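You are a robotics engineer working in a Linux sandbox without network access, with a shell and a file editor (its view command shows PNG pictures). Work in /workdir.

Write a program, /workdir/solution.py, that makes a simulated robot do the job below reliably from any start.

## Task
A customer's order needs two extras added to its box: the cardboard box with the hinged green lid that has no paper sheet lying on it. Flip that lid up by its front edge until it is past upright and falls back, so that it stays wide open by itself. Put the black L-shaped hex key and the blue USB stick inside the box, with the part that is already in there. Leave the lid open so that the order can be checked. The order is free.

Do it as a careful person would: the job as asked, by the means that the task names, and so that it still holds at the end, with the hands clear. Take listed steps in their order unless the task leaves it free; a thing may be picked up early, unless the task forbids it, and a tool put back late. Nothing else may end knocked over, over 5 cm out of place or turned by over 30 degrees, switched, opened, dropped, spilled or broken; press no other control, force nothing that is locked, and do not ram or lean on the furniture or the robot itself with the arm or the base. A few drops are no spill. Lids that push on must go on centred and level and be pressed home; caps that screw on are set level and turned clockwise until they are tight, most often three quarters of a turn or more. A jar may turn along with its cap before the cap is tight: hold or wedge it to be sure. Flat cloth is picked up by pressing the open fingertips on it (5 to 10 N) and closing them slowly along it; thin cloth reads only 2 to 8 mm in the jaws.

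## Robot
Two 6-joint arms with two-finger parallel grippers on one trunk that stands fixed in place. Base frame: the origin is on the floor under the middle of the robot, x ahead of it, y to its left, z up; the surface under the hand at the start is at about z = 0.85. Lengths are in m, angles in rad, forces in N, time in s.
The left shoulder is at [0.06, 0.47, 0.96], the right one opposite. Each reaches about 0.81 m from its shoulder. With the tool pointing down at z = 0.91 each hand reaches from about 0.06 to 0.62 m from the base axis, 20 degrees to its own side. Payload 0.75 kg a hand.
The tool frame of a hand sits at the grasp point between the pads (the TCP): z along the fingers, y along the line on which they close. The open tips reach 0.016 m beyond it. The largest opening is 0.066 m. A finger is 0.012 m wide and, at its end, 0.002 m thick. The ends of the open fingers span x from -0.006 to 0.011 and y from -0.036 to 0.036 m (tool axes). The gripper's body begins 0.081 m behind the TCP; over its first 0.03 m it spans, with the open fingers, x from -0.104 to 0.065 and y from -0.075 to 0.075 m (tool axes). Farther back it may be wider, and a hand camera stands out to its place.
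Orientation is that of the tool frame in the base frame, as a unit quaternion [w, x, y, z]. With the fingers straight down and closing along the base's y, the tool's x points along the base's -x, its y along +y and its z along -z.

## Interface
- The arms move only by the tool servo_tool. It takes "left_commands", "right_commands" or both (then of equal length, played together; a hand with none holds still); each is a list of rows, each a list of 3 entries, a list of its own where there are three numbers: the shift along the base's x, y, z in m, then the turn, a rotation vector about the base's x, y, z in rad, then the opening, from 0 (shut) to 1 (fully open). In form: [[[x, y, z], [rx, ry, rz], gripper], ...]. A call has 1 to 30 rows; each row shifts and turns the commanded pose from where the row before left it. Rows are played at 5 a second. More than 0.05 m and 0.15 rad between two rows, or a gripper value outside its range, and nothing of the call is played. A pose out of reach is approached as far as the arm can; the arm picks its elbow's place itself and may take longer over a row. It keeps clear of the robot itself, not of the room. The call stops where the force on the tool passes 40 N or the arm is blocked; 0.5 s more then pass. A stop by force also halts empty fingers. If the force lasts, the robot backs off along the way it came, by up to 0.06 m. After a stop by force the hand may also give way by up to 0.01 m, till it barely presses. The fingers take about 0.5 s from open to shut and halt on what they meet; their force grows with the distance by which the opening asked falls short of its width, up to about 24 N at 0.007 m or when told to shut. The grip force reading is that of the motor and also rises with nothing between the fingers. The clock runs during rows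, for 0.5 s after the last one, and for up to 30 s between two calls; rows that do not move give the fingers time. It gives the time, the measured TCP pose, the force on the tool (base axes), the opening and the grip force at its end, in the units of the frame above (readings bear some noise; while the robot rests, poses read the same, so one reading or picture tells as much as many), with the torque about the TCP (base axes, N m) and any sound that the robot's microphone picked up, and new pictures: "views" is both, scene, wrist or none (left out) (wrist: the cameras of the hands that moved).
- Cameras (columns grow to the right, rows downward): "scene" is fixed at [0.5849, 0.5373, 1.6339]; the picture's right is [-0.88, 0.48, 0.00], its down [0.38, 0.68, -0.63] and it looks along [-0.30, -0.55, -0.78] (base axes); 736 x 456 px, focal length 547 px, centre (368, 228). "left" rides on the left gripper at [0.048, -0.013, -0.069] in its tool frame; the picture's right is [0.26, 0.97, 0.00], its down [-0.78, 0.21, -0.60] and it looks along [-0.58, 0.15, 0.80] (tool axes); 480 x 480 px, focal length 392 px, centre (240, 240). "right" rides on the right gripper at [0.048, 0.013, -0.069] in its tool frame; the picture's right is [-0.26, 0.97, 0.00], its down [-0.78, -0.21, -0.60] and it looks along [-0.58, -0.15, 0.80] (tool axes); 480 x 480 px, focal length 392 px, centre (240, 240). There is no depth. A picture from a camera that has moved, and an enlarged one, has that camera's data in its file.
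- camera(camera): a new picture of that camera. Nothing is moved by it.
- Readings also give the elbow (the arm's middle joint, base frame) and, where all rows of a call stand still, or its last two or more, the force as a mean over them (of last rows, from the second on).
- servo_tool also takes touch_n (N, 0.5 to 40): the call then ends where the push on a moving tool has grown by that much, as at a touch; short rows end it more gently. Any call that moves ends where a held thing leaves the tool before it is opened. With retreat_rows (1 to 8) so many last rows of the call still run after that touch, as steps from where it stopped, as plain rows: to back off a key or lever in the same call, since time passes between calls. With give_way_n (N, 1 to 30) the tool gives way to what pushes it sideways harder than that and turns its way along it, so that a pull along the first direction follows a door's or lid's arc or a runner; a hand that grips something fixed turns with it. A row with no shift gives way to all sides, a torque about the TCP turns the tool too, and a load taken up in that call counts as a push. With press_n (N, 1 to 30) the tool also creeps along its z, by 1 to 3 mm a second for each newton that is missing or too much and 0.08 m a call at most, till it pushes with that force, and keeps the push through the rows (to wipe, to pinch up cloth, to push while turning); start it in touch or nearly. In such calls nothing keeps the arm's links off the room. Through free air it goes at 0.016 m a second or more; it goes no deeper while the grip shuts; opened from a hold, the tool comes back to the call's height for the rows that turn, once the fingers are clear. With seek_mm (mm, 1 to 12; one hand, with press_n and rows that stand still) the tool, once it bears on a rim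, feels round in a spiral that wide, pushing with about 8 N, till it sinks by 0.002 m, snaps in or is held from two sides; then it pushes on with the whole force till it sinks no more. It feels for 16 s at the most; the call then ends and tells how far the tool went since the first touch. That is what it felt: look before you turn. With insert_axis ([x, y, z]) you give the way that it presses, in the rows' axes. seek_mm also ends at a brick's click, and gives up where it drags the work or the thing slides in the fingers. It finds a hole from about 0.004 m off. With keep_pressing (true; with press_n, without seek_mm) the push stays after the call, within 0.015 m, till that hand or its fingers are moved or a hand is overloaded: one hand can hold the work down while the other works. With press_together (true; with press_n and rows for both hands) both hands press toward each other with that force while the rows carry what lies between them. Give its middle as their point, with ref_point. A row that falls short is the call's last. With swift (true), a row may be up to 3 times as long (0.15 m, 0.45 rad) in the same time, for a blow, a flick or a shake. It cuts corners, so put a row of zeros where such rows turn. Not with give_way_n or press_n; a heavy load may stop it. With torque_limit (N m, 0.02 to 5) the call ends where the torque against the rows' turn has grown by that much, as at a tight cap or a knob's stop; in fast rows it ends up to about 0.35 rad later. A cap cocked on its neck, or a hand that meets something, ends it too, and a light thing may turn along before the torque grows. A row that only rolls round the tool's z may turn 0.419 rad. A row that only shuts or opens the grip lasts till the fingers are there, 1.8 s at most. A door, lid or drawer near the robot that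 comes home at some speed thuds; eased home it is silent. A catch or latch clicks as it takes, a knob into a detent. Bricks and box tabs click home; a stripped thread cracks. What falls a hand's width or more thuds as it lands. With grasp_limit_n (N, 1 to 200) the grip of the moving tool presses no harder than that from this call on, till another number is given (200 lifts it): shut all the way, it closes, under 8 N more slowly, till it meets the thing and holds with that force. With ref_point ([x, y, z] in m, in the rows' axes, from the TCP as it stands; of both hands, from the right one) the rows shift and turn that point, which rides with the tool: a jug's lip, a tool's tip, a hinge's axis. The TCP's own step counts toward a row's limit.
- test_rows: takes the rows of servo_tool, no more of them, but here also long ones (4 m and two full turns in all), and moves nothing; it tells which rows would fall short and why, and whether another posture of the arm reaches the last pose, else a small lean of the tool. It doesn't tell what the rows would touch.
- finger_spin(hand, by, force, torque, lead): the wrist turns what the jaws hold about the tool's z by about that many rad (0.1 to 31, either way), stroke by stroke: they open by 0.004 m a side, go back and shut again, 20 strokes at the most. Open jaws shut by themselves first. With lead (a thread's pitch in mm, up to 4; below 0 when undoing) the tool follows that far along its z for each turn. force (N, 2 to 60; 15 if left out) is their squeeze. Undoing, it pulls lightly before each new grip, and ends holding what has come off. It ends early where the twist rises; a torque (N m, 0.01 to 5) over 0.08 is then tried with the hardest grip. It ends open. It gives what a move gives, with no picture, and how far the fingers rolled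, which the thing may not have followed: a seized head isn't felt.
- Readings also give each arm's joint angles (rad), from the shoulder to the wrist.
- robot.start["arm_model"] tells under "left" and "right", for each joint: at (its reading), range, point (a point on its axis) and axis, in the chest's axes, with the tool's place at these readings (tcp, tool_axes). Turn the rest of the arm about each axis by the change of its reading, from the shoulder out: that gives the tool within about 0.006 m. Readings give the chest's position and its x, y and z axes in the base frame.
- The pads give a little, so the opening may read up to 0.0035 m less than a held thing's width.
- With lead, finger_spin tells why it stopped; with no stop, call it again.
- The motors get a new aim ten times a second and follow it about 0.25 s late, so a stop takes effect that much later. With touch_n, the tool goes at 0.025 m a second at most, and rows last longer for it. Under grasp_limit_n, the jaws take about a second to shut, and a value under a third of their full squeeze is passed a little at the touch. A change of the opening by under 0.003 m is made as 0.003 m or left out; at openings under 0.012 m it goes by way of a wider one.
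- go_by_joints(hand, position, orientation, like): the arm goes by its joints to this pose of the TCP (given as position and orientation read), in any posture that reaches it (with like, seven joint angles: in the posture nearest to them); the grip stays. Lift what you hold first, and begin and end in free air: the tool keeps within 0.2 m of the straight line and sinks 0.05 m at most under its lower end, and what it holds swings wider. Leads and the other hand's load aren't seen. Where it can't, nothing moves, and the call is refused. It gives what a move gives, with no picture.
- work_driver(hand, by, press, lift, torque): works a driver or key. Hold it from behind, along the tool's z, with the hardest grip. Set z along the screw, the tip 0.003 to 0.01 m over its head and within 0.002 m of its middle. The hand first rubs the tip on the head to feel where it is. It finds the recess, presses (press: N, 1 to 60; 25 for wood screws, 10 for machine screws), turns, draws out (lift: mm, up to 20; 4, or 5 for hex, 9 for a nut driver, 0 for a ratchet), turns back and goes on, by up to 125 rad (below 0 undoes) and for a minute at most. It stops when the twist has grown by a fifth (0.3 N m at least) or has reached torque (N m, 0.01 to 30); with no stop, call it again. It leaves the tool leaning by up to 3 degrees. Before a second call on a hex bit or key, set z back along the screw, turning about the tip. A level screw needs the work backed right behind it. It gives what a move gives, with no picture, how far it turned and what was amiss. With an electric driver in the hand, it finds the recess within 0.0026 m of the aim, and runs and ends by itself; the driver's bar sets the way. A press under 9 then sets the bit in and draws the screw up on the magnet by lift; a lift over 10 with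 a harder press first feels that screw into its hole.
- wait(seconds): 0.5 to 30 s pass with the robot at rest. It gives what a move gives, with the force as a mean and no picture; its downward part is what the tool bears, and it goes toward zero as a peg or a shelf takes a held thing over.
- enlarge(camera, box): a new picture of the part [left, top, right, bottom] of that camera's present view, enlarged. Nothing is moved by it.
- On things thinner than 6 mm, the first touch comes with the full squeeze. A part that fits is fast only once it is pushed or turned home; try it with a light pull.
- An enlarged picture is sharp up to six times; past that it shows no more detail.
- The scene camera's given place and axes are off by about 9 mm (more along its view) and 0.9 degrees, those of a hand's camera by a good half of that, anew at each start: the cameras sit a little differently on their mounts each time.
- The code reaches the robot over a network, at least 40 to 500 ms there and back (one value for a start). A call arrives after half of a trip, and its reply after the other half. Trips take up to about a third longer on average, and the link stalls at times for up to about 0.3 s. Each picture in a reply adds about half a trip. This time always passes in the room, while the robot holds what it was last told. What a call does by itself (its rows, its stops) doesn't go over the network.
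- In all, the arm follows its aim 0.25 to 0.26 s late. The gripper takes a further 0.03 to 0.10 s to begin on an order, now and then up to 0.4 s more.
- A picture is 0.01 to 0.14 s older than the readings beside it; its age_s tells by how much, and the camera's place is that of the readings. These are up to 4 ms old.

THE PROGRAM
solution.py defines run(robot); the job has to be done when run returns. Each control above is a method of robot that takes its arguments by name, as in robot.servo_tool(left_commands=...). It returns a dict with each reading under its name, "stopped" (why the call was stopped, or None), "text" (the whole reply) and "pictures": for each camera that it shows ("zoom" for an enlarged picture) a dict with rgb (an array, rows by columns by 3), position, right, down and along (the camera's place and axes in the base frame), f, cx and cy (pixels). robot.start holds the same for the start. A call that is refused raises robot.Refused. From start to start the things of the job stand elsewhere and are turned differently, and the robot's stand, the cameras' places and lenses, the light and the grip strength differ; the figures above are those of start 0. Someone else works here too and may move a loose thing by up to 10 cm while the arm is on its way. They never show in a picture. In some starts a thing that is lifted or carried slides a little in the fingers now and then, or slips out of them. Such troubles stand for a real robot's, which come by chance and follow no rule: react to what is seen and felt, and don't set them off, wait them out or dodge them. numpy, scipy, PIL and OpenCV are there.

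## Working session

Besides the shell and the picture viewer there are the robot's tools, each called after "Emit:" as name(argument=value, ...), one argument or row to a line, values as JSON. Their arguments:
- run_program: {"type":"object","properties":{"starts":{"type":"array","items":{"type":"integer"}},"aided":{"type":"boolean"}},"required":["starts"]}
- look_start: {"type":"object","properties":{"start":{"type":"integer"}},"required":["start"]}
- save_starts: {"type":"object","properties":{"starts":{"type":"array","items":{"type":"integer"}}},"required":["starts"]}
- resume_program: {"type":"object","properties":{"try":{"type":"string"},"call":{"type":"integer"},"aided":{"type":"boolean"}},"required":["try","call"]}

Start 0 reads:
clock: 0.0
left_position: [0.3574, 0.3255, 1.1178]
left_orientation: [-0.003, 0.001, 1.0, 0.003]
left_ft_force: [-0.1, -0.7, 0.5]
left_wrist_torque: [0.02, 0.05, -0.03]
left_finger_gap: 0.0661
left_grip_force: 0.0
left_joint angles: [0.452, -0.075, 0.0, 1.464, -0.002, 1.759, 0.45]
left_elbow: [0.093, 0.454, 1.2641]
right_position: [0.288, -0.0378, 1.1147]
right_orientation: [-0.003, 0.0, 1.0, -0.005]
right_ft_force: [-1.8, -0.6, -0.5]
right_wrist_torque: [0.03, -0.08, -0.03]
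right_finger_gap: 0.0661
right_grip_force: 0.1
right_joint angles: [1.086, 0.733, 0.0, 0.23, 0.002, 2.19, 1.084]
right_elbow: [0.174, -0.2542, 1.1429]
chest position: [0.0001, 0.0001, 0.9599]
chest axes: [[1.0, -0.0002, 0.0], [0.0002, 1.0, 0.0], [0.0, 0.0, 1.0]]
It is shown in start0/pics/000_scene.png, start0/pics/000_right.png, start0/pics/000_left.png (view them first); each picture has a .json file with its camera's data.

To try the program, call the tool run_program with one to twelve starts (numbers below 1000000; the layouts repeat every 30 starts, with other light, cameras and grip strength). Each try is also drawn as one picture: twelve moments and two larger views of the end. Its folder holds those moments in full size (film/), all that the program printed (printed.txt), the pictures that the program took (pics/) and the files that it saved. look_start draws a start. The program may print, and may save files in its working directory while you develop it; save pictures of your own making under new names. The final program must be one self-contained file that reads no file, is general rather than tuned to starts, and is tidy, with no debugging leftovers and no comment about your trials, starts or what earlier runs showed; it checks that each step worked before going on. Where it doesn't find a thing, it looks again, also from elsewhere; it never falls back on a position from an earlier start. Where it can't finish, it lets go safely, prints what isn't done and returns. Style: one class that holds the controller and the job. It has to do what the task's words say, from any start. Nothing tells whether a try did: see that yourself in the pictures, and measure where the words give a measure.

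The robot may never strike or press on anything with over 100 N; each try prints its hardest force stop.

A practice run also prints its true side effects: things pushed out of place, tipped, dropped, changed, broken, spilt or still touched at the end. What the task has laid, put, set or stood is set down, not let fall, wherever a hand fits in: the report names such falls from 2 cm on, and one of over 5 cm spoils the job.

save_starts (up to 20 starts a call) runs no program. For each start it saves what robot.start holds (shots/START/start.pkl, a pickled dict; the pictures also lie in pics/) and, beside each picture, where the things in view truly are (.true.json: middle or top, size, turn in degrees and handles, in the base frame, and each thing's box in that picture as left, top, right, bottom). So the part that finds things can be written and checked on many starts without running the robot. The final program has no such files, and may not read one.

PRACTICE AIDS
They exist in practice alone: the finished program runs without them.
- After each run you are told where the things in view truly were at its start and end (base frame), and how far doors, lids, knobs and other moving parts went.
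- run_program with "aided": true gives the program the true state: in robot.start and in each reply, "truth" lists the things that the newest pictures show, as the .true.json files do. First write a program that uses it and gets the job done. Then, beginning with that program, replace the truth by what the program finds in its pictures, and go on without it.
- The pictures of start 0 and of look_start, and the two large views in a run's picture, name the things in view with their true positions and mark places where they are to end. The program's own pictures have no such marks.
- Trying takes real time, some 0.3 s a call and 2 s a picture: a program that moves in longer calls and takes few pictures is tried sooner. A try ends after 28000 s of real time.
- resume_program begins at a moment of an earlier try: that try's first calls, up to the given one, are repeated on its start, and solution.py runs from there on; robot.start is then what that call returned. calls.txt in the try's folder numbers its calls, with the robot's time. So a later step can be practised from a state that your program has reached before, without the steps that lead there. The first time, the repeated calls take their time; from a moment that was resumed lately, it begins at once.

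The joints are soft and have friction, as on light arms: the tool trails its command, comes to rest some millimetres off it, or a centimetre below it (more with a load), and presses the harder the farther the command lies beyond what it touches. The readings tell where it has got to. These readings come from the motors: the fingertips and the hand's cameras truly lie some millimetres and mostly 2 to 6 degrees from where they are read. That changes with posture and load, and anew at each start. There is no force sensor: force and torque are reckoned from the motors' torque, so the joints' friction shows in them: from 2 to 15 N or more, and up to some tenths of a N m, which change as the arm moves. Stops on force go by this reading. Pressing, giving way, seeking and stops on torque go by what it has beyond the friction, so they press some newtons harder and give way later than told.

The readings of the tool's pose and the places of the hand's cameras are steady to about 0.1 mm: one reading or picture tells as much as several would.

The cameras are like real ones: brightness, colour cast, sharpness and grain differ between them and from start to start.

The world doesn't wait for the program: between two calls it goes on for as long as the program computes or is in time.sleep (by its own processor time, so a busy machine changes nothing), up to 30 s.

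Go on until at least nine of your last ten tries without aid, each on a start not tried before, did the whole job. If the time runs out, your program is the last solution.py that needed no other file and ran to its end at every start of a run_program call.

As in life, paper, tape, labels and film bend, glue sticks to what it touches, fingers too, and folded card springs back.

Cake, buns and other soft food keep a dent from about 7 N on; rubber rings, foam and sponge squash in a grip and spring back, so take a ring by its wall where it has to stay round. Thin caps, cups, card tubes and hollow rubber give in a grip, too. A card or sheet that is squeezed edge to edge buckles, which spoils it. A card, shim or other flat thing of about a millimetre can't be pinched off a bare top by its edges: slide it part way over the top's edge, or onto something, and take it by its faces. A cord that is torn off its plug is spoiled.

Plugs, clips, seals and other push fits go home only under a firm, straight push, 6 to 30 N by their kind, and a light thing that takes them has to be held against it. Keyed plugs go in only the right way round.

```bash
cd /workdir; ls -laR . | head -50; cat start0/pics/*.json; nproc; free -g; python3 -V; pip list 2>/dev/null
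```

```text
.:
total 16
drwxr-xr-x  4 agent agent 4096 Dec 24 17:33 .
drwxr-xr-x 22 root  root  4096 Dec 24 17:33 ..
drwxr-xr-x  2 agent agent 4096 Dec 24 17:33 pics
drwxr-xr-x  3 agent agent 4096 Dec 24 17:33 start0

./pics:
total 8
drwxr-xr-x 2 agent agent 4096 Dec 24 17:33 .
drwxr-xr-x 4 agent agent 4096 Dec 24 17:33 ..

./start0:
total 12
drwxr-xr-x 3 agent agent 4096 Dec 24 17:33 .
drwxr-xr-x 4 agent agent 4096 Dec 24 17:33 ..
drwxr-xr-x 2 agent agent 4096 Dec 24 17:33 pics

./start0/pics:
total 1072
drwxr-xr-x 2 agent agent   4096 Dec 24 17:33 .
drwxr-xr-x 3 agent agent   4096 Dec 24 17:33 ..
-rw-r--r-- 1 agent agent    197 Jan  1  1970 000_left.json
-rw-r--r-- 1 agent agent 355414 Jan  1  1970 000_left.png
-rw-r--r-- 1 agent agent    201 Jan  1  1970 000_right.json
-rw-r--r-- 1 agent agent 271595 Jan  1  1970 000_right.png
-rw-r--r-- 1 agent agent    198 Jan  1  1970 000_scene.json
-rw-r--r-- 1 agent agent 443352 Jan  1  1970 000_scene.png
{"position": [0.3102, 0.3129, 1.1875], "right": [-0.2542, 0.9671, 0.0055], "down": [0.7794, 0.2015, 0.5932], "along": [0.5726, 0.1552, -0.805], "f": 392.3, "cx": 240.0, "cy": 240.0, "age_s": 0.055}{"position": [0.2407, -0.0242, 1.1846], "right": [0.2552, 0.9668, -0.0119], "down": [0.7799, -0.1986, 0.5935], "along": [0.5715, -0.1607, -0.8047], "f": 392.3, "cx": 240.0, "cy": 240.0, "age_s": 0.037}{"position": [0.5849, 0.5373, 1.6339], "right": [-0.8754, 0.4835, 0.0], "down": [0.3763, 0.6813, -0.6279], "along": [-0.3036, -0.5496, -0.7783], "f": 547.1, "cx": 368.0, "cy": 228.0, "age_s": 0.028}2
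               total        used        free      shared  buff/cache   available
Mem:               3           0           3           0           0           3
Swap:              0           0           0
Python 3.13.15
```

View /workdir/start0/pics/000_scene.png

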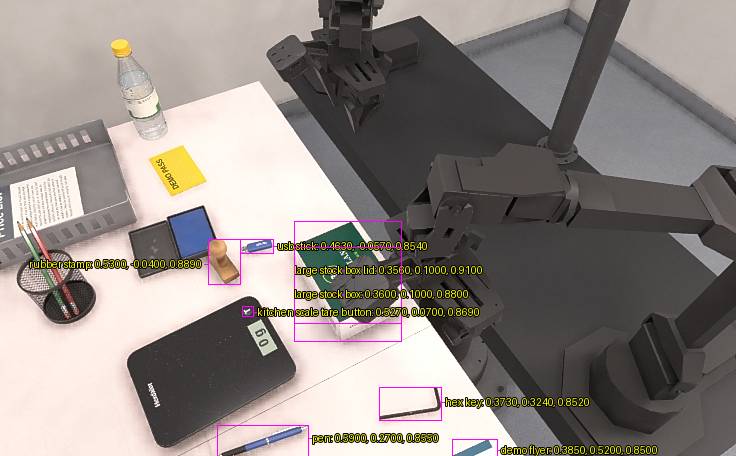

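View /workdir/start0/pics/000_right.png

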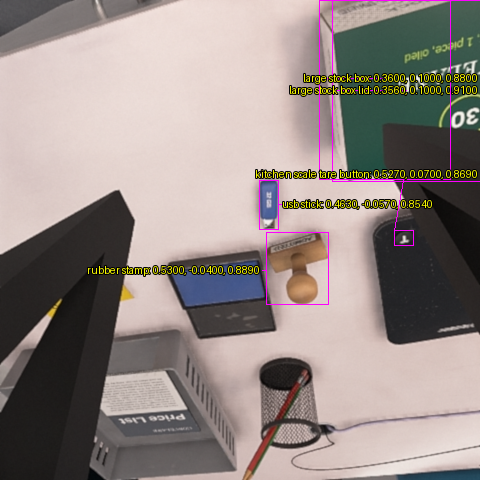

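View /workdir/start0/pics/000_left.png

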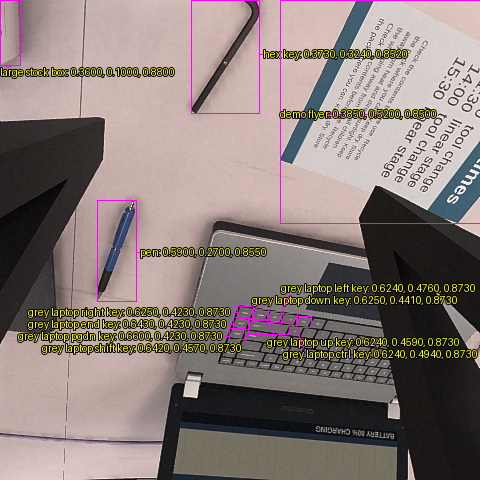

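Emit:
save_starts(
  starts=[0,1,2,3,4,5,6,7,8,9,10,11,12,13,14,15,16,17,18,19],
)

```text
shots/0: start.pkl, pics/000_scene.true.json, pics/000_right.true.json, pics/000_left.true.json
shots/1: start.pkl, pics/000_scene.true.json, pics/000_right.true.json, pics/000_left.true.json
shots/2: start.pkl, pics/000_scene.true.json, pics/000_right.true.json, pics/000_left.true.json
shots/3: start.pkl, pics/000_scene.true.json, pics/000_right.true.json, pics/000_left.true.json
shots/4: start.pkl, pics/000_scene.true.json, pics/000_right.true.json, pics/000_left.true.json
shots/5: start.pkl, pics/000_scene.true.json, pics/000_right.true.json, pics/000_left.true.json
shots/6: start.pkl, pics/000_scene.true.json, pics/000_right.true.json, pics/000_left.true.json
shots/7: start.pkl, pics/000_scene.true.json, pics/000_right.true.json, pics/000_left.true.json
shots/8: start.pkl, pics/000_scene.true.json, pics/000_right.true.json, pics/000_left.true.json
shots/9: start.pkl, pics/000_scene.true.json, pics/000_right.true.json, pics/000_left.true.json
shots/10: start.pkl, pics/000_scene.true.json, pics/000_right.true.json, pics/000_left.true.json
shots/11: start.pkl, pics/000_scene.true.json, pics/000_right.true.json, pics/000_left.true.json
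shots/12: start.pkl, pics/000_scene.true.json, pics/000_right.true.json, pics/000_left.true.json
shots/13: start.pkl, pics/000_scene.true.json, pics/000_right.true.json, pics/000_left.true.json
shots/14: start.pkl, pics/000_scene.true.json, pics/000_right.true.json, pics/000_left.true.json
shots/15: start.pkl, pics/000_scene.true.json, pics/000_right.true.json, pics/000_left.true.json
shots/16: start.pkl, pics/000_scene.true.json, pics/000_right.true.json, pics/000_left.true.json
shots/17: start.pkl, pics/000_scene.true.json, pics/000_right.true.json, pics/000_left.true.json
shots/18: start.pkl, pics/000_scene.true.json, pics/000_right.true.json, pics/000_left.true.json
shots/19: start.pkl, pics/000_scene.true.json, pics/000_right.true.json, pics/000_left.true.json
```

Emit:
look_start(
  start=1,
)

```text
clock: 0.0
left_position: [0.3115, 0.1689, 1.1164]
left_orientation: [-0.003, 0.001, 1.0, 0.004]
left_ft_force: [0.5, -0.1, -0.1]
left_wrist_torque: [-0.03, 0.0, 0.01]
left_finger_gap: 0.066
left_grip_force: 0.0
left_joint angles: [0.874, 0.145, 0.0, 1.197, 0.0, 1.812, 0.873]
left_elbow: [0.1259, 0.3912, 1.2479]
right_position: [0.2834, -0.0623, 1.1153]
right_orientation: [-0.003, -0.001, 1.0, -0.005]
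right_ft_force: [-0.2, 0.5, -0.6]
right_wrist_torque: [0.04, -0.02, 0.0]
right_finger_gap: 0.066
right_grip_force: 0.0
right_joint angles: [1.07, 0.48, 0.0, 0.693, 0.002, 1.983, 1.068]
right_elbow: [0.152, -0.3019, 1.199]
chest position: [0.0001, -0.0001, 0.9602]
chest axes: [[1.0, -0.0002, 0.0], [0.0002, 1.0, 0.0], [0.0, 0.0, 1.0]]
pictures: runs/002_start1/pics/000_scene.png, runs/002_start1/pics/000_right.png, runs/002_start1/pics/000_left.png
```

```bash
cd /workdir; ls -R shots/0; cat shots/0/pics/000_scene.true.json; echo; python3 -c "
import pickle
d=pickle.load(open('shots/0/start.pkl','rb'))
for k,v in d.items():
    if k!='pictures': print(k, ':', v)
for k,v in d['pictures'].items(): print(k, {a:(b if a!='rgb' else b.shape) for a,b in v.items()})
import cv2, scipy, numpy, PIL
print(cv2.__version__, scipy.__version__, numpy.__version__, PIL.__version__)
"; python3 -c "import torch" ; python3 -c "import sklearn"; python3 -c "import matplotlib"; which gcc g++ cc
```

```text
shots/0:
pics
start.pkl

shots/0/pics:
000_left.json
000_left.png
000_left.true.json
000_right.json
000_right.png
000_right.true.json
000_scene.json
000_scene.png
000_scene.true.json
{"time_s": 0.0, "things": [{"name": "large stock box lid", "centre": [0.356, 0.1, 0.91], "handles": [[0.307, 0.1, 0.911]], "moves": "turns", "axis": [0.0, 1.0, 0.0], "pivot": [0.415, 0.1, 0.912], "now": -0.0, "shut_open": [0.0, 165.0], "box": [294, 221, 401, 323]}, {"name": "hex key", "centre": [0.373, 0.324, 0.852], "size": [0.095, 0.036, 0.005], "yaw": 160.0, "tilt": 0, "foot_top_z": [0.85, 0.855], "handles": [[0.387, 0.335, 0.852]], "box": [379, 387, 441, 420]}, {"name": "usb stick", "centre": [0.463, -0.057, 0.854], "size": [0.058, 0.018, 0.009], "yaw": -12.0, "tilt": 0, "foot_top_z": [0.85, 0.859], "box": [240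, 239, 273, 253]}, {"name": "large stock box", "centre": [0.36, 0.1, 0.88], "size": [0.168, 0.111, 0.061], "yaw": -90.0, "tilt": 0, "foot_top_z": [0.85, 0.911], "box": [294, 247, 401, 341]}, {"name": "demo flyer", "centre": [0.385, 0.52, 0.85], "corners": [[0.47, 0.617, 0.85], [0.323, 0.632, 0.85], [0.301, 0.423, 0.85], [0.448, 0.408, 0.85]], "top_z": 0.85, "own_corners": [[0.301, 0.423, 0.85], [0.448, 0.408, 0.85], [0.47, 0.617, 0.85], [0.323, 0.632, 0.85]], "lies_open": 1.0, "box": [452, 439, 497, 456]}, {"name": "rubber stamp", "centre": [0.53, -0.04, 0.889], "size": [0.062, 0.032, 0.078], "yaw": -82.0, "tilt": 0, "foot_top_z": [0.85, 0.928], "handles": [[0.53, -0.04, 0.911]], "box": [208, 239, 240, 284]}, {"name": "pen", "centre": [0.59, 0.27, 0.855], "size": [0.142, 0.012, 0.01], "yaw": -10.0, "tilt": 0, "foot_top_z": [0.85, 0.86], "box": [217, 425, 308, 456]}, {"name": "kitchen scale tare button", "centre": [0.527, 0.07, 0.869], "handles": [[0.527, 0.07, 0.871]], "moves": "slides", "axis": [0.0, 0.0, -1.0], "now": -0.0, "shut_open": [0.0, 0.002], "box": [242, 306, 253, 316]}, {"name": "grey laptop right key", "centre": [0.625, 0.423, 0.873], "handles": [[0.625, 0.423, 0.874]], "moves": "slides", "axis": [0.0, 0.0, -1.0], "now": -0.0, "shut_open": [0.0, 0.002]}, {"name": "grey laptop down key", "centre": [0.625, 0.441, 0.873], "handles": [[0.625, 0.441, 0.874]], "moves": "slides", "axis": [0.0, 0.0, -1.0], "now": -0.0, "shut_open": [0.0, 0.002]}, {"name": "grey laptop up key", "centre": [0.624, 0.459, 0.873], "handles": [[0.624, 0.459, 0.874]], "moves": "slides", "axis": [0.0, 0.0, -1.0], "now": -0.0, "shut_open": [0.0, 0.002]}, {"name": "grey laptop end key", "centre": [0.643, 0.423, 0.873], "handles": [[0.643, 0.423, 0.874]], "moves": "slides", "axis": [0.0, 0.0,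 -1.0], "now": -0.0, "shut_open": [0.0, 0.002]}, {"name": "grey laptop left key", "centre": [0.624, 0.476, 0.873], "handles": [[0.624, 0.476, 0.874]], "moves": "slides", "axis": [0.0, 0.0, -1.0], "now": -0.0, "shut_open": [0.0, 0.002]}, {"name": "grey laptop shift key", "centre": [0.642, 0.457, 0.873], "handles": [[0.642, 0.457, 0.874]], "moves": "slides", "axis": [0.0, 0.0, -1.0], "now": -0.0, "shut_open": [0.0, 0.002]}, {"name": "grey laptop ctrl key", "centre": [0.624, 0.494, 0.873], "handles": [[0.624, 0.494, 0.874]], "moves": "slides", "axis": [0.0, 0.0, -1.0], "now": -0.0, "shut_open": [0.0, 0.002]}, {"name": "grey laptop pgdn key", "centre": [0.66, 0.423, 0.873], "handles": [[0.66, 0.423, 0.874]], "moves": "slides", "axis": [0.0, 0.0, -1.0], "now": -0.0, "shut_open": [0.0, 0.002]}]}
stopped : None
text : clock: 0.0
left_position: [0.3574, 0.3255, 1.1178]
left_orientation: [-0.003, 0.001, 1.0, 0.003]
left_ft_force: [-0.1, -0.7, 0.5]
left_wrist_torque: [0.02, 0.05, -0.03]
left_finger_gap: 0.0661
left_grip_force: 0.0
left_joint angles: [0.452, -0.075, 0.0, 1.464, -0.002, 1.759, 0.45]
left_elbow: [0.093, 0.454, 1.2641]
right_position: [0.288, -0.0378, 1.1147]
right_orientation: [-0.003, 0.0, 1.0, -0.005]
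right_ft_force: [-1.8, -0.6, -0.5]
right_wrist_torque: [0.03, -0.08, -0.03]
right_finger_gap: 0.0661
right_grip_force: 0.1
right_joint angles: [1.086, 0.733, 0.0, 0.23, 0.002, 2.19, 1.084]
right_elbow: [0.174, -0.2542, 1.1429]
chest position: [0.0001, 0.0001, 0.9599]
chest axes: [[1.0, -0.0002, 0.0], [0.0002, 1.0, 0.0], [0.0, 0.0, 1.0]]
clock : 0.0
left_position : [0.3574, 0.3255, 1.1178]
left_orientation : [-0.003, 0.001, 1.0, 0.003]
left_ft_force : [-0.1, -0.7, 0.5]
left_wrist_torque : [0.02, 0.05, -0.03]
left_finger_gap : 0.0661
left_grip_force : 0.0
left_joint angles : [0.452, -0.075, 0.0, 1.464, -0.002, 1.759, 0.45]
left_elbow : [0.093, 0.454, 1.2641]
right_position : [0.288, -0.0378, 1.1147]
right_orientation : [-0.003, 0.0, 1.0, -0.005]
right_ft_force : [-1.8, -0.6, -0.5]
right_wrist_torque : [0.03, -0.08, -0.03]
right_finger_gap : 0.0661
right_grip_force : 0.1
right_joint angles : [1.086, 0.733, 0.0, 0.23, 0.002, 2.19, 1.084]
right_elbow : [0.174, -0.2542, 1.1429]
chest position : [0.0001, 0.0001, 0.9599]
chest axes : [[1.0, -0.0002, 0.0], [0.0002, 1.0, 0.0], [0.0, 0.0, 1.0]]
arm_model : {'left': {'at': [0.45274, -0.07453, 0.0, 1.46503, -0.00157, 1.75877, 0.45047], 'range': [[-3.05433, 3.05433], [-1.81514, 1.22173], [0.0, 0.0], [0.03491, 3.10669], [-3.05433, 3.05433], [-1.8326, 2.19911], [-3.05433, 3.05433]], 'point': [[0.06, 0.47, -0.048], [0.06, 0.47, 0.0], [0.06, 0.47, 0.0], [0.0933, 0.4538, 0.3036], [0.2702, 0.3678, 0.3395], [0.3587, 0.3247, 0.3574], [0.3581, 0.3252, 0.2527]], 'axis': [[0.0, 0.0, -1.0], [0.4374, 0.8993, 0.0], [0.0, 0.0, 0.0], [0.4374, 0.8993, 0.0], [-0.8847, 0.4303, -0.1795], [0.4371, 0.8994, 0.0015], [0.0061, -0.0046, 1.0]], 'slides': [False, False, False, False, False, False, False], 'tcp': [0.3575, 0.3257, 0.1577], 'tool_axes': [[-1.0, 0.0012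, 0.0054], [0.0012, 1.0, 0.0046], [-0.0054, 0.0046, -1.0]]}, 'right': {'at': [1.08472, 0.73234, 0.0, 0.23073, 0.00227, 2.19074, 1.08437], 'range': [[-3.05433, 3.05433], [-1.81514, 1.22173], [0.0, 0.0], [0.03491, 3.10669], [-3.05433, 3.05433], [-1.8326, 2.19911], [-3.05433, 3.05433]], 'point': [[0.06, -0.47, -0.0481], [0.06, -0.47, 0.0], [0.06, -0.47, 0.0], [0.1744, -0.2535, 0.1833], [0.2511, -0.1083, 0.2975], [0.2894, -0.0357, 0.3546], [0.2886, -0.0368, 0.2498]], 'axis': [[0.0, 0.0, 1.0], [-0.8842, 0.4671, 0.0], [0.0, 0.0, 0.0], [-0.8842, 0.4671, 0.0], [0.3834, 0.7259, 0.571], [-0.8848, 0.466, 0.0018], [-0.0073, -0.0099, -0.9999]], 'slides': [False, False, False, False, False, False, False], 'tcp': [0.288, -0.0377, 0.1548], 'tool_axes': [[-1.0, -0.0008, 0.0065], [-0.0009, 1.0, -0.0099], [-0.0065, -0.0099, -0.9999]]}}
scene {'position': array([0.5849, 0.5373, 1.6339]), 'right': array([-0.8754,  0.4835,  0.    ]), 'down': array([ 0.3763,  0.6813, -0.6279]), 'along': array([-0.3036, -0.5496, -0.7783]), 'f': 547.1, 'cx': 368.0, 'cy': 228.0, 'age_s': 0.028, 'rgb': (456, 736, 3)}
right {'position': array([ 0.2407, -0.0242,  1.1846]), 'right': array([ 0.2552,  0.9668, -0.0119]), 'down': array([ 0.7799, -0.1986,  0.5935]), 'along': array([ 0.5715, -0.1607, -0.8047]), 'f': 392.3, 'cx': 240.0, 'cy': 240.0, 'age_s': 0.037, 'rgb': (480, 480, 3)}
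left {'position': array([0.3102, 0.3129, 1.1875]), 'right': array([-0.2542,  0.9671,  0.0055]), 'down': array([0.7794, 0.2015, 0.5932]), 'along': array([ 0.5726,  0.1552, -0.805 ]), 'f': 392.3, 'cx': 240.0, 'cy': 240.0, 'age_s': 0.055, 'rgb': (480, 480, 3)}
4.12.0 1.16.1 2.3.5 12.3.0Traceback (most recent call last):
  File "<string>", line 1, in <module>
    import torch
ModuleNotFoundError: No module named 'torch'
Traceback (most recent call last):
  File "<string>", line 1, in <module>
    import sklearn
ModuleNotFoundError: No module named 'sklearn'
Traceback (most recent call last):
  File "<string>", line 1, in <module>
    import matplotlib
ModuleNotFoundError: No module named 'matplotlib'
which: no gcc in (/usr/local/sbin:/usr/local/bin:/usr/sbin:/usr/bin:/sbin:/bin)
which: no g++ in (/usr/local/sbin:/usr/local/bin:/usr/sbin:/usr/bin:/sbin:/bin)
which: no cc in (/usr/local/sbin:/usr/local/bin:/usr/sbin:/usr/bin:/sbin:/bin)
```

Emit:
save_starts(
  starts=[20,21,22,23,24,25,26,27,28,29,30,31,32,33,34,35,36,37,38,39],
)

```text
shots/20: start.pkl, pics/000_scene.true.json, pics/000_right.true.json, pics/000_left.true.json
shots/21: start.pkl, pics/000_scene.true.json, pics/000_right.true.json, pics/000_left.true.json
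shots/22: start.pkl, pics/000_scene.true.json, pics/000_right.true.json, pics/000_left.true.json
shots/23: start.pkl, pics/000_scene.true.json, pics/000_right.true.json, pics/000_left.true.json
shots/24: start.pkl, pics/000_scene.true.json, pics/000_right.true.json, pics/000_left.true.json
shots/25: start.pkl, pics/000_scene.true.json, pics/000_right.true.json, pics/000_left.true.json
shots/26: start.pkl, pics/000_scene.true.json, pics/000_right.true.json, pics/000_left.true.json
shots/27: start.pkl, pics/000_scene.true.json, pics/000_right.true.json, pics/000_left.true.json
shots/28: start.pkl, pics/000_scene.true.json, pics/000_right.true.json, pics/000_left.true.json
shots/29: start.pkl, pics/000_scene.true.json, pics/000_right.true.json, pics/000_left.true.json
shots/30: start.pkl, pics/000_scene.true.json, pics/000_right.true.json, pics/000_left.true.json
shots/31: start.pkl, pics/000_scene.true.json, pics/000_right.true.json, pics/000_left.true.json
shots/32: start.pkl, pics/000_scene.true.json, pics/000_right.true.json, pics/000_left.true.json
shots/33: start.pkl, pics/000_scene.true.json, pics/000_right.true.json, pics/000_left.true.json
shots/34: start.pkl, pics/000_scene.true.json, pics/000_right.true.json, pics/000_left.true.json
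shots/35: start.pkl, pics/000_scene.true.json, pics/000_right.true.json, pics/000_left.true.json
shots/36: start.pkl, pics/000_scene.true.json, pics/000_right.true.json, pics/000_left.true.json
shots/37: start.pkl, pics/000_scene.true.json, pics/000_right.true.json, pics/000_left.true.json
shots/38: start.pkl, pics/000_scene.true.json, pics/000_right.true.json, pics/000_left.true.json
shots/39: start.pkl, pics/000_scene.true.json, pics/000_right.true.json, pics/000_left.true.json
```

```bash
cd /workdir; mkdir -p dev v; cat > dev/common.py <<'E'
import pickle, json, numpy as np, cv2
def load(s):
    return pickle.load(open(f'/workdir/shots/{s}/start.pkl','rb'))
def truth(s):
    T={}
    for c in ('scene','left','right'):
        for t in json.load(open(f'/workdir/shots/{s}/pics/000_{c}.true.json'))['things']:
            T.setdefault(t['name'],t)
    return T
def save(p,rgb): cv2.imwrite(p,cv2.cvtColor(rgb,cv2.COLOR_RGB2BGR))
def sheet(ims,cols):
    h=max(i.shape[0] for i in ims); w=max(i.shape[1] for i in ims)
    rows=(len(ims)+cols-1)//cols
    S=np.zeros((rows*h,cols*w,3),np.uint8)
    for k,i in enumerate(ims):
        S[k//cols*h:k//cols*h+i.shape[0],k%cols*w:k%cols*w+i.shape[1]]=i
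    return S
def label(im,t):
    im=np.ascontiguousarray(im).copy()
    cv2.putText(im,str(t),(4,18),cv2.FONT_HERSHEY_SIMPLEX,0.6,(255,0,255),2); return im
E
cat > dev/a.py <<'E'
from common import *
for s in range(40):
    T=truth(s); d=load(s)
    print(s,'L',d['left_position'],'R',d['right_position'], 'cam',d['pictures']['scene']['position'])
    for n,t in T.items():
        if 'box' in n or n in('hex key','usb stick'):
            print('    ',n,t['centre'],t.get('size',''),t.get('yaw',''),t.get('pivot',''),t.get('axis',''),t.get('handles',''))
    print('    others:',[n for n in T if 'laptop' not in n and not('box' in n or n in('hex key','usb stick'))])
for g in range(5):
    save(f'/workdir/v/scenes{g}.png',sheet([label(load(s)['pictures']['scene']['rgb'],s) for s in range(g*6,g*6+6)],2))
E
cd dev; python3 a.py | head -230
```

```text
0 L [0.3574, 0.3255, 1.1178] R [0.288, -0.0378, 1.1147] cam [0.5849 0.5373 1.6339]
     large stock box lid [0.356, 0.1, 0.91]   [0.415, 0.1, 0.912] [0.0, 1.0, 0.0] [[0.307, 0.1, 0.911]]
     hex key [0.373, 0.324, 0.852] [0.095, 0.036, 0.005] 160.0   [[0.387, 0.335, 0.852]]
     usb stick [0.463, -0.057, 0.854] [0.058, 0.018, 0.009] -12.0   
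     large stock box [0.36, 0.1, 0.88] [0.168, 0.111, 0.061] -90.0   
    others: ['demo flyer', 'rubber stamp', 'pen', 'kitchen scale tare button']
1 L [0.3115, 0.1689, 1.1164] R [0.2834, -0.0623, 1.1153] cam [0.7695 0.2635 1.6788]
     large stock box lid [0.356, 0.05, 0.91]   [0.415, 0.05, 0.912] [0.0, 1.0, 0.0] [[0.307, 0.05, 0.911]]
     hex key [0.423, 0.312, 0.852] [0.095, 0.036, 0.005] 24.0   [[0.421, 0.294, 0.852]]
     usb stick [0.342, -0.282, 0.854] [0.058, 0.018, 0.009] 43.0   
     large stock box [0.36, 0.05, 0.88] [0.168, 0.111, 0.061] -90.0   
    others: ['rubber stamp', 'kitchen scale tare button', 'pen', 'kitchen scale', 'demo flyer', 'ink pad']
2 L [0.298, 0.1923, 1.1163] R [0.2728, -0.099, 1.1157] cam [0.6864 0.0306 1.6462]
     large stock box lid [0.306, 0.05, 0.91]   [0.365, 0.05, 0.912] [0.0, 1.0, 0.0] [[0.257, 0.05, 0.911]]
     hex key [0.35, 0.205, 0.852] [0.095, 0.036, 0.005] 14.0   [[0.344, 0.188, 0.852]]
     usb stick [0.273, -0.176, 0.854] [0.058, 0.018, 0.009] -82.0   
     large stock box [0.31, 0.05, 0.88] [0.168, 0.111, 0.061] -90.0   
    others: ['rubber stamp', 'pen', 'ink pad', 'kitchen scale', 'demo flyer', 'index card']
3 L [0.3103, 0.1712, 1.1168] R [0.277, -0.0856, 1.1155] cam [0.6192 0.3798 1.64  ]
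     large stock box lid [0.356, 0.05, 0.91]   [0.415, 0.05, 0.912] [0.0, 1.0, 0.0] [[0.307, 0.05, 0.911]]
     hex key [0.35, 0.249, 0.852] [0.095, 0.036, 0.005] 103.0   [[0.367, 0.243, 0.852]]
     usb stick [0.345, -0.117, 0.854] [0.058, 0.018, 0.009] -44.0   
     large stock box [0.36, 0.05, 0.88] [0.168, 0.111, 0.061] -90.0   
    others: ['rubber stamp', 'kitchen scale tare button', 'pen', 'demo flyer', 'kitchen scale', 'ink pad']
4 L [0.2605, 0.1274, 1.117] R [0.2783, -0.0813, 1.1153] cam [0.7001 0.1492 1.6544]
     large stock box lid [0.356, 0.05, 0.91]   [0.415, 0.05, 0.912] [0.0, 1.0, 0.0] [[0.307, 0.05, 0.911]]
     hex key [0.319, 0.196, 0.852] [0.095, 0.036, 0.005] 144.0   [[0.336, 0.203, 0.852]]
     usb stick [0.397, -0.102, 0.854] [0.058, 0.018, 0.009] -106.0   
     large stock box [0.36, 0.05, 0.88] [0.168, 0.111, 0.061] -90.0   
    others: ['rubber stamp', 'kitchen scale tare button', 'ink pad', 'pen', 'kitchen scale']
5 L [0.286, 0.2101, 1.1537] R [0.3007, -0.47, 1.1578] cam [ 1.025  -0.2126  1.4803]
     large stock box lid [0.356, 0.1, 0.91]   [0.415, 0.1, 0.912] [0.0, 1.0, 0.0] [[0.307, 0.1, 0.911]]
     hex key [0.322, 0.272, 0.852] [0.095, 0.036, 0.005] 56.0   [[0.329, 0.256, 0.852]]
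     usb stick [0.306, -0.173, 0.854] [0.058, 0.018, 0.009] 173.0   
     large stock box [0.36, 0.1, 0.88] [0.168, 0.111, 0.061] -90.0   
    others: ['lid', 'water bottle', 'kitchen scale tare button', 'index card', 'pen', 'kitchen scale', 'demo flyer', 'rubber stamp']
6 L [0.3232, 0.2667, 1.1169] R [0.2866, -0.0474, 1.1151] cam [0.6384 0.3579 1.6977]
     large stock box lid [0.356, 0.1, 0.91]   [0.415, 0.1, 0.912] [0.0, 1.0, 0.0] [[0.307, 0.1, 0.911]]
     hex key [0.408, 0.285, 0.852] [0.095, 0.036, 0.005] -46.0   [[0.391, 0.281, 0.852]]
     usb stick [0.308, -0.219, 0.854] [0.058, 0.018, 0.009] 168.0   
     large stock box [0.36, 0.1, 0.88] [0.168, 0.111, 0.061] -90.0   
    others: ['rubber stamp', 'kitchen scale tare button', 'pen', 'demo flyer', 'ink pad', 'kitchen scale']
7 L [0.2727, 0.0999, 1.1159] R [0.2685, -0.109, 1.1163] cam [0.6296 0.3248 1.726 ]
     large stock box lid [0.356, 0.0, 0.91]   [0.415, 0.0, 0.912] [0.0, 1.0, 0.0] [[0.307, 0.0, 0.911]]
     hex key [0.43, 0.222, 0.852] [0.095, 0.036, 0.005] -46.0   [[0.413, 0.218, 0.852]]
     usb stick [0.41, -0.341, 0.854] [0.058, 0.018, 0.009] 135.0   
     large stock box [0.36, 0.0, 0.88] [0.168, 0.111, 0.061] -90.0   
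    others: ['rubber stamp', 'kitchen scale tare button', 'pen', 'ink pad', 'kitchen scale', 'demo flyer']
8 L [0.2702, 0.1061, 1.1162] R [0.258, -0.1325, 1.1171] cam [0.576  0.2847 1.7169]
     large stock box lid [0.356, 0.0, 0.91]   [0.415, 0.0, 0.912] [0.0, 1.0, 0.0] [[0.307, 0.0, 0.911]]
     hex key [0.398, 0.145, 0.852] [0.095, 0.036, 0.005] -172.0   [[0.405, 0.161, 0.852]]
     usb stick [0.434, -0.308, 0.854] [0.058, 0.018, 0.009] -26.0   
     large stock box [0.36, 0.0, 0.88] [0.168, 0.111, 0.061] -90.0   
    others: ['rubber stamp', 'kitchen scale tare button', 'pen', 'ink pad', 'demo flyer', 'kitchen scale']
9 L [0.3468, 0.293, 1.117] R [0.2851, -0.0562, 1.1154] cam [0.8137 0.1416 1.6141]
     large stock box lid [0.306, 0.1, 0.91]   [0.365, 0.1, 0.912] [0.0, 1.0, 0.0] [[0.257, 0.1, 0.911]]
     hex key [0.31, 0.37, 0.852] [0.095, 0.036, 0.005] -12.0   [[0.298, 0.357, 0.852]]
     usb stick [0.356, -0.181, 0.854] [0.058, 0.018, 0.009] -32.0   
     large stock box [0.31, 0.1, 0.88] [0.168, 0.111, 0.061] -90.0   
    others: ['rubber stamp', 'pen', 'demo flyer', 'ink pad', 'kitchen scale']
10 L [0.268, 0.1116, 1.117] R [0.2681, -0.1099, 1.1162] cam [ 0.7687 -0.2097  1.598 ]
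     large stock box lid [0.306, 0.0, 0.91]   [0.365, 0.0, 0.912] [0.0, 1.0, 0.0] [[0.257, 0.0, 0.911]]
     hex key [0.348, 0.198, 0.852] [0.095, 0.036, 0.005] -81.0   [[0.332, 0.205, 0.852]]
     usb stick [0.405, -0.181, 0.854] [0.058, 0.018, 0.009] 122.0   
     large stock box [0.31, 0.0, 0.88] [0.168, 0.111, 0.061] -90.0   
    others: ['rubber stamp', 'kitchen scale tare button', 'pen', 'ink pad', 'kitchen scale', 'demo flyer']
11 L [0.3055, 0.1802, 1.1163] R [0.2696, -0.1078, 1.1164] cam [ 0.811  -0.2681  1.6083]
     large stock box lid [0.356, 0.05, 0.91]   [0.415, 0.05, 0.912] [0.0, 1.0, 0.0] [[0.307, 0.05, 0.911]]
     hex key [0.41, 0.275, 0.852] [0.095, 0.036, 0.005] 161.0   [[0.424, 0.286, 0.852]]
     usb stick [0.368, -0.281, 0.854] [0.058, 0.018, 0.009] -26.0   
     large stock box [0.36, 0.05, 0.88] [0.168, 0.111, 0.061] -90.0   
    others: ['rubber stamp', 'kitchen scale tare button', 'pen', 'demo flyer', 'kitchen scale', 'ink pad']
12 L [0.3081, 0.1751, 1.1167] R [0.2808, -0.074, 1.1157] cam [0.9223 0.179  1.4652]
     large stock box lid [0.356, 0.05, 0.91]   [0.415, 0.05, 0.912] [0.0, 1.0, 0.0] [[0.307, 0.05, 0.911]]
     hex key [0.401, 0.25, 0.852] [0.095, 0.036, 0.005] -168.0   [[0.407, 0.267, 0.852]]
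     usb stick [0.367, -0.251, 0.854] [0.058, 0.018, 0.009] 96.0   
     large stock box [0.36, 0.05, 0.88] [0.168, 0.111, 0.061] -90.0   
    others: ['rubber stamp', 'kitchen scale tare button', 'pen', 'kitchen scale', 'ink pad', 'demo flyer']
13 L [0.3065, 0.1778, 1.1161] R [0.2769, -0.087, 1.1159] cam [0.8799 0.0759 1.6141]
     large stock box lid [0.356, 0.05, 0.91]   [0.415, 0.05, 0.912] [0.0, 1.0, 0.0] [[0.307, 0.05, 0.911]]
     hex key [0.321, 0.297, 0.852] [0.095, 0.036, 0.005] -173.0   [[0.329, 0.313, 0.852]]
     usb stick [0.381, -0.296, 0.854] [0.058, 0.018, 0.009] -13.0   
     large stock box [0.36, 0.05, 0.88] [0.168, 0.111, 0.061] -90.0   
    others: ['rubber stamp', 'kitchen scale tare button', 'pen', 'demo flyer', 'ink pad', 'kitchen scale']
14 L [0.3083, 0.1758, 1.1169] R [0.2833, -0.0638, 1.1155] cam [ 0.7774 -0.2682  1.4898]
     large stock box lid [0.356, 0.05, 0.91]   [0.415, 0.05, 0.912] [0.0, 1.0, 0.0] [[0.307, 0.05, 0.911]]
     hex key [0.312, 0.274, 0.852] [0.095, 0.036, 0.005] -135.0   [[0.308, 0.291, 0.852]]
     usb stick [0.42, -0.077, 0.854] [0.058, 0.018, 0.009] 3.0   
     large stock box [0.36, 0.05, 0.88] [0.168, 0.111, 0.061] -90.0   
    others: ['rubber stamp', 'kitchen scale tare button', 'pen', 'ink pad', 'kitchen scale', 'demo flyer']
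15 L [0.3276, 0.2604, 1.1173] R [0.2852, -0.0551, 1.1149] cam [0.9372 0.0023 1.4609]
     large stock box lid [0.356, 0.1, 0.91]   [0.415, 0.1, 0.912] [0.0, 1.0, 0.0] [[0.307, 0.1, 0.911]]
     hex key [0.336, 0.272, 0.852] [0.095, 0.036, 0.005] 151.0   [[0.352, 0.281, 0.852]]
     usb stick [0.428, -0.134, 0.854] [0.058, 0.018, 0.009] 58.0   
     large stock box [0.36, 0.1, 0.88] [0.168, 0.111, 0.061] -90.0   
    others: ['rubber stamp', 'kitchen scale tare button', 'pen', 'demo flyer', 'ink pad', 'kitchen scale']
16 L [0.2928, 0.2002, 1.1164] R [0.2822, -0.0673, 1.1155] cam [0.6486 0.3232 1.7155]
     large stock box lid [0.356, 0.1, 0.91]   [0.415, 0.1, 0.912] [0.0, 1.0, 0.0] [[0.307, 0.1, 0.911]]
     hex key [0.294, 0.326, 0.852] [0.095, 0.036, 0.005] -104.0   [[0.282, 0.339, 0.852]]
     usb stick [0.325, -0.202, 0.854] [0.058, 0.018, 0.009] -8.0   
     large stock box [0.36, 0.1, 0.88] [0.168, 0.111, 0.061] -90.0   
    others: ['rubber stamp', 'kitchen scale tare button', 'ink pad', 'pen', 'kitchen scale', 'demo flyer', 'index card']
17 L [0.3064, 0.1779, 1.1167] R [0.2771, -0.0869, 1.1156] cam [0.7069 0.3927 1.5507]
     large stock box lid [0.306, 0.05, 0.91]   [0.365, 0.05, 0.912] [0.0, 1.0, 0.0] [[0.257, 0.05, 0.911]]
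     hex key [0.371, 0.258, 0.852] [0.095, 0.036, 0.005] 169.0   [[0.383, 0.271, 0.852]]
     usb stick [0.311, -0.13, 0.854] [0.058, 0.018, 0.009] -112.0   
     large stock box [0.31, 0.05, 0.88] [0.168, 0.111, 0.061] -90.0   
    others: ['rubber stamp', 'kitchen scale tare button', 'pen', 'ink pad', 'kitchen scale', 'demo flyer', 'index card']
18 L [0.3111, 0.1698, 1.1366] R [0.2845, -0.0582, 1.1156] cam [0.2347 0.7076 1.4699]
     large stock box lid [0.306, 0.05, 0.91]   [0.365, 0.05, 0.912] [0.0, 1.0, 0.0] [[0.257, 0.05, 0.911]]
     hex key [0.283, 0.289, 0.852] [0.095, 0.036, 0.005] 18.0   [[0.279, 0.272, 0.852]]
     usb stick [0.293, -0.12, 0.854] [0.058, 0.018, 0.009] -137.0   
     large stock box [0.31, 0.05, 0.88] [0.168, 0.111, 0.061] -90.0   
    others: ['rubber stamp', 'kitchen scale tare button', 'pen', 'ink pad', 'kitchen scale', 'demo flyer']
19 L [0.2606, 0.1277, 1.1167] R [0.2751, -0.0927, 1.1152] cam [ 0.8688 -0.2101  1.5458]
     large stock box lid [0.356, 0.05, 0.91]   [0.415, 0.05, 0.912] [0.0, 1.0, 0.0] [[0.307, 0.05, 0.911]]
     hex key [0.316, 0.196, 0.852] [0.095, 0.036, 0.005] -88.0   [[0.301, 0.205, 0.852]]
     usb stick [0.433, -0.224, 0.854] [0.058, 0.018, 0.009] 73.0   
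     large stock box [0.36, 0.05, 0.88] [0.168, 0.111, 0.061] -90.0   
    others: ['rubber stamp', 'kitchen scale tare button', 'ink pad', 'pen', 'kitchen scale', 'demo flyer']
20 L [0.3054, 0.1804, 1.1171] R [0.2825, -0.0676, 1.1155] cam [-0.1754  0.3234  1.6325]
     large stock box lid [0.306, 0.05, 0.91]   [0.365, 0.05, 0.912] [0.0, 1.0, 0.0] [[0.257, 0.05, 0.911]]
     hex key [0.372, 0.199, 0.852] [0.095, 0.036, 0.005] -20.0   [[0.358, 0.188, 0.852]]
     usb stick [0.279, -0.099, 0.854] [0.058, 0.018, 0.009] 102.0   
     large stock box [0.31, 0.05, 0.88] [0.168, 0.111, 0.061] -90.0   
    others: ['rubber stamp', 'kitchen scale tare button', 'pen', 'ink pad', 'kitchen scale', 'demo flyer', 'index card']
21 L [0.2795, 0.0789, 1.1154] R [0.271, -0.1028, 1.1153] cam [0.6625 0.9207 1.6122]
     large stock box lid [0.356, 0.0, 0.91]   [0.415, 0.0, 0.912] [0.0, 1.0, 0.0] [[0.307, 0.0, 0.911]]
     hex key [0.434, 0.23, 0.852] [0.095, 0.036, 0.005] 157.0   [[0.449, 0.24, 0.852]]
     usb stick [0.382, -0.323, 0.854] [0.058, 0.018, 0.009] -30.0   
     large stock box [0.36, 0.0, 0.88] [0.168, 0.111, 0.061] -90.0   
    others: ['rubber stamp', 'kitchen scale tare button', 'pen', 'kitchen scale', 'ink pad', 'demo flyer']
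22 L [0.2812, 0.2151, 1.1531] R [0.3002, -0.4697, 1.1583] cam [ 0.7808 -0.6011  1.5485]
     large stock box lid [0.356, 0.1, 0.91]   [0.415, 0.1, 0.912] [0.0, 1.0, 0.0] [[0.307, 0.1, 0.911]]
     hex key [0.338, 0.298, 0.852] [0.095, 0.036, 0.005] -129.0   [[0.332, 0.315, 0.852]]
     usb stick [0.312, -0.05, 0.854] [0.058, 0.018, 0.009] -55.0   
     large stock box [0.36, 0.1, 0.88] [0.168, 0.111, 0.061] -90.0   
    others: ['lid', 'water bottle', 'kitchen scale tare button', 'index card', 'pen', 'demo flyer']
23 L [0.291, 0.2028, 1.1168] R [0.2728, -0.0994, 1.1158] cam [-0.2262  0.5024  1.4734]
     large stock box lid [0.306, 0.05, 0.91]   [0.365, 0.05, 0.912] [0.0, 1.0, 0.0] [[0.257, 0.05, 0.911]]
     hex key [0.372, 0.218, 0.852] [0.095, 0.036, 0.005] 10.0   [[0.365, 0.202, 0.852]]
     usb stick [0.342, -0.128, 0.854] [0.058, 0.018, 0.009] 153.0   
     large stock box [0.31, 0.05, 0.88] [0.168, 0.111, 0.061] -90.0   
    others: ['rubber stamp', 'kitchen scale tare button', 'pen', 'ink pad', 'demo flyer', 'kitchen scale', 'index card']
24 L [0.275, 0.0925, 1.1153] R [0.266, -0.1157, 1.1165] cam [ 0.6745 -0.3209  1.6387]
     large stock box lid [0.356, 0.0, 0.91]   [0.415, 0.0, 0.912] [0.0, 1.0, 0.0] [[0.307, 0.0, 0.911]]
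     hex key [0.41, 0.17, 0.852] [0.095, 0.036, 0.005] -74.0   [[0.393, 0.175, 0.852]]
     usb stick [0.368, -0.244, 0.854] [0.058, 0.018, 0.009] -173.0   
     large stock box [0.36, 0.0, 0.88] [0.168, 0.111, 0.061] -90.0   
    others: ['rubber stamp', 'kitchen scale tare button', 'pen', 'ink pad', 'kitchen scale', 'demo flyer']
25 L [0.2987, 0.1912, 1.1169] R [0.277, -0.0872, 1.1153] cam [0.6764 0.3713 1.6642]
     large stock box lid [0.356, 0.05, 0.91]   [0.415, 0.05, 0.912] [0.0, 1.0, 0.0] [[0.307, 0.05, 0.911]]
     hex key [0.339, 0.294, 0.852] [0.095, 0.036, 0.005] -171.0   [[0.346, 0.31, 0.852]]
     usb stick [0.443, -0.075, 0.854] [0.058, 0.018, 0.009] 34.0   
     large stock box [0.36, 0.05, 0.88] [0.168, 0.111, 0.061] -90.0   
    others: ['rubber stamp', 'kitchen scale tare button', 'pen', 'demo flyer', 'ink pad', 'kitchen scale']
26 L [0.2704, 0.105, 1.1159] R [0.3071, -0.1767, 1.1163] cam [0.9559 0.4483 1.8815]
     large stock box lid [0.356, 0.0, 0.91]   [0.415, 0.0, 0.912] [0.0, 1.0, 0.0] [[0.307, 0.0, 0.911]]
     hex key [0.423, 0.252, 0.852] [0.095, 0.036, 0.005] -6.0   [[0.412, 0.238, 0.852]]
     usb stick [0.341, -0.322, 0.854] [0.058, 0.018, 0.009] 63.0   
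     large stock box [0.36, 0.0, 0.88] [0.168, 0.111, 0.061] -90.0   
    others: ['rubber stamp', 'kitchen scale tare button', 'ink pad', 'pen', 'index card', 'demo flyer', 'kitchen scale']
27 L [0.2931, 0.1994, 1.117] R [0.2756, -0.0895, 1.116] cam [-0.2929  0.4676  1.48  ]
     large stock box lid [0.356, 0.05, 0.91]   [0.415, 0.05, 0.912] [0.0, 1.0, 0.0] [[0.307, 0.05, 0.911]]
     hex key [0.339, 0.249, 0.852] [0.095, 0.036, 0.005] -120.0   [[0.331, 0.265, 0.852]]
     usb stick [0.433, -0.19, 0.854] [0.058, 0.018, 0.009] 39.0   
     large stock box [0.36, 0.05, 0.88] [0.168, 0.111, 0.061] -90.0   
    others: ['rubber stamp', 'kitchen scale tare button', 'demo flyer', 'pen', 'ink pad', 'kitchen scale']
28 L [0.3076, 0.2837, 1.1515] R [0.2851, -0.053, 1.1157] cam [ 0.6665 -0.3004  1.5119]
     large stock box lid [0.356, 0.1, 0.91]   [0.415, 0.1, 0.912] [0.0, 1.0, 0.0] [[0.307, 0.1, 0.911]]
     hex key [0.343, 0.269, 0.852] [0.095, 0.036, 0.005] 148.0   [[0.359, 0.277, 0.852]]
     usb stick [0.334, -0.032, 0.854] [0.058, 0.018, 0.009] 20.0   
     large stock box [0.36, 0.1, 0.88] [0.168, 0.111, 0.061] -90.0   
    others: ['rubber stamp', 'kitchen scale tare button', 'demo flyer', 'ink pad', 'pen', 'index card', 'kitchen scale']
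29 L [0.3102, 0.1716, 1.143] R [0.2857, -0.0517, 1.115] cam [ 0.8798 -0.1798  1.5085]
     large stock box lid [0.356, 0.05, 0.91]   [0.415, 0.05, 0.912] [0.0, 1.0, 0.0] [[0.307, 0.05, 0.911]]
     hex key [0.432, 0.264, 0.852] [0.095, 0.036, 0.005] 97.0   [[0.448, 0.256, 0.852]]
     usb stick [0.348, -0.185, 0.854] [0.058, 0.018, 0.009] -125.0   
     large stock box [0.36, 0.05, 0.88] [0.168, 0.111, 0.061] -90.0   
    others: ['rubber stamp', 'kitchen scale tare button', 'pen', 'ink pad', 'kitchen scale', 'demo flyer']
30 L [0.3244, 0.2651, 1.1175] R [0.2852, -0.0535, 1.1152] cam [-0.174   0.4029  1.6252]
     large stock box lid [0.356, 0.1, 0.91]   [0.415, 0.1, 0.912] [0.0, 1.0, 0.0] [[0.307, 0.1, 0.911]]
     hex key [0.373, 0.324, 0.852] [0.095, 0.036, 0.005] 160.0   [[0.387, 0.335, 0.852]]
     usb stick [0.463, -0.057, 0.854] [0.058, 0.018, 0.009] -12.0   
     large stock box [0.36, 0.1, 0.88] [0.168, 0.111, 0.061] -90.0   
    others: ['rubber stamp', 'kitchen scale tare button', 'pen', 'demo flyer', 'ink pad', 'kitchen scale']
31 L [0.2602, 0.1298, 1.1167] R [0.2811, -0.0726, 1.1155] cam [ 1.0842 -0.0952  1.9082]
     large stock box lid [0.356, 0.05, 0.91]   [0.415, 0.05, 0.912] [0.0, 1.0, 0.0] [[0.307, 0.05, 0.911]]
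     hex key [0.423, 0.312, 0.852] [0.095, 0.036, 0.005] 24.0   [[0.421, 0.294, 0.852]]
     usb stick [0.342, -0.282, 0.854] [0.058, 0.018, 0.009] 43.0   
     large stock box [0.36, 0.05, 0.88] [0.168, 0.111, 0.061] -90.0   
    others: ['rubber stamp', 'kitchen scale tare button', 'ink pad', 'pen', 'kitchen scale']
32 L [0.2651, 0.1185, 1.1159] R [0.2833, -0.0633, 1.1155] cam [0.8101 0.2171 1.4734]
     large stock box lid [0.306, 0.05, 0.91]   [0.365, 0.05, 0.912] [0.0, 1.0, 0.0] [[0.257, 0.05, 0.911]]
     hex key [0.35, 0.205, 0.852] [0.095, 0.036, 0.005] 14.0   [[0.344, 0.188, 0.852]]
     usb stick [0.273, -0.176, 0.854] [0.058, 0.018, 0.009] -82.0   
     large stock box [0.31, 0.05, 0.88] [0.168, 0.111, 0.061] -90.0   
    others: ['rubber stamp', 'kitchen scale tare button', 'ink pad', 'pen', 'kitchen scale', 'demo flyer']
33 L [0.2907, 0.2033, 1.1177] R [0.2837, -0.0602, 1.1152] cam [0.8175 0.5234 1.892 ]
     large stock box lid [0.356, 0.05, 0.91]   [0.415, 0.05, 0.912] [0.0, 1.0, 0.0] [[0.307, 0.05, 0.911]]
     hex key [0.35, 0.249, 0.852] [0.095, 0.036, 0.005] 103.0   [[0.367, 0.243, 0.852]]
     usb stick [0.345, -0.117, 0.854] [0.058, 0.018, 0.009] -44.0   
     large stock box [0.36, 0.05, 0.88] [0.168, 0.111, 0.061] -90.0   
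    others: ['rubber stamp', 'kitchen scale tare button', 'demo flyer', 'pen', 'ink pad', 'kitchen scale']
34 L [0.2587, 0.1313, 1.117] R [0.2747, -0.0933, 1.1152] cam [0.6901 0.0718 1.6689]
     large stock box lid [0.356, 0.05, 0.91]   [0.415, 0.05, 0.912] [0.0, 1.0, 0.0] [[0.307, 0.05, 0.911]]
     hex key [0.319, 0.196, 0.852] [0.095, 0.036, 0.005] 144.0   [[0.336, 0.203, 0.852]]
     usb stick [0.397, -0.102, 0.854] [0.058, 0.018, 0.009] -106.0   
     large stock box [0.36, 0.05, 0.88] [0.168, 0.111, 0.061] -90.0   
    others: ['rubber stamp', 'kitchen scale tare button', 'ink pad', 'pen', 'kitchen scale']
35 L [0.3018, 0.187, 1.1168] R [0.3008, -0.4698, 1.1579] cam [0.9119 0.1948 1.5901]
     large stock box lid [0.356, 0.1, 0.91]   [0.415, 0.1, 0.912] [0.0, 1.0, 0.0] [[0.307, 0.1, 0.911]]
     hex key [0.322, 0.272, 0.852] [0.095, 0.036, 0.005] 56.0   [[0.329, 0.256, 0.852]]
     usb stick [0.306, -0.173, 0.854] [0.058, 0.018, 0.009] 173.0   
     large stock box [0.36, 0.1, 0.88] [0.168, 0.111, 0.061] -90.0   
    others: ['lid', 'water bottle', 'kitchen scale tare button', 'pen', 'rubber stamp', 'kitchen scale', 'index card', 'demo flyer']
36 L [0.2991, 0.1907, 1.1163] R [0.2868, -0.0448, 1.1149] cam [ 0.4743 -0.4057  1.7069]
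     large stock box lid [0.356, 0.1, 0.91]   [0.415, 0.1, 0.912] [0.0, 1.0, 0.0] [[0.307, 0.1, 0.911]]
     hex key [0.408, 0.285, 0.852] [0.095, 0.036, 0.005] -46.0   [[0.391, 0.281, 0.852]]
     usb stick [0.308, -0.219, 0.854] [0.058, 0.018, 0.009] 168.0   
     large stock box [0.36, 0.1, 0.88] [0.168, 0.111, 0.061] -90.0   
    others: ['rubber stamp', 'kitchen scale tare button', 'pen', 'ink pad', 'kitchen scale', 'demo flyer']
37 L [0.2722, 0.1015, 1.1162] R [0.3107, -0.1692, 1.1172] cam [ 0.837  -0.3559  1.6053]
     large stock box lid [0.356, 0.0, 0.91]   [0.415, 0.0, 0.912] [0.0, 1.0, 0.0] [[0.307, 0.0, 0.911]]
     hex key [0.43, 0.222, 0.852] [0.095, 0.036, 0.005] -46.0   [[0.413, 0.218, 0.852]]
     usb stick [0.41, -0.341, 0.854] [0.058, 0.018, 0.009] 135.0   
     large stock box [0.36, 0.0, 0.88] [0.168, 0.111, 0.061] -90.0   
    others: ['rubber stamp', 'kitchen scale tare button', 'ink pad', 'pen', 'kitchen scale', 'index card', 'demo flyer']
38 L [0.2635, 0.1216, 1.1168] R [0.2662, -0.1154, 1.1167] cam [0.6044 0.315  1.6847]
     large stock box lid [0.356, 0.0, 0.91]   [0.415, 0.0, 0.912] [0.0, 1.0, 0.0] [[0.307, 0.0, 0.911]]
```

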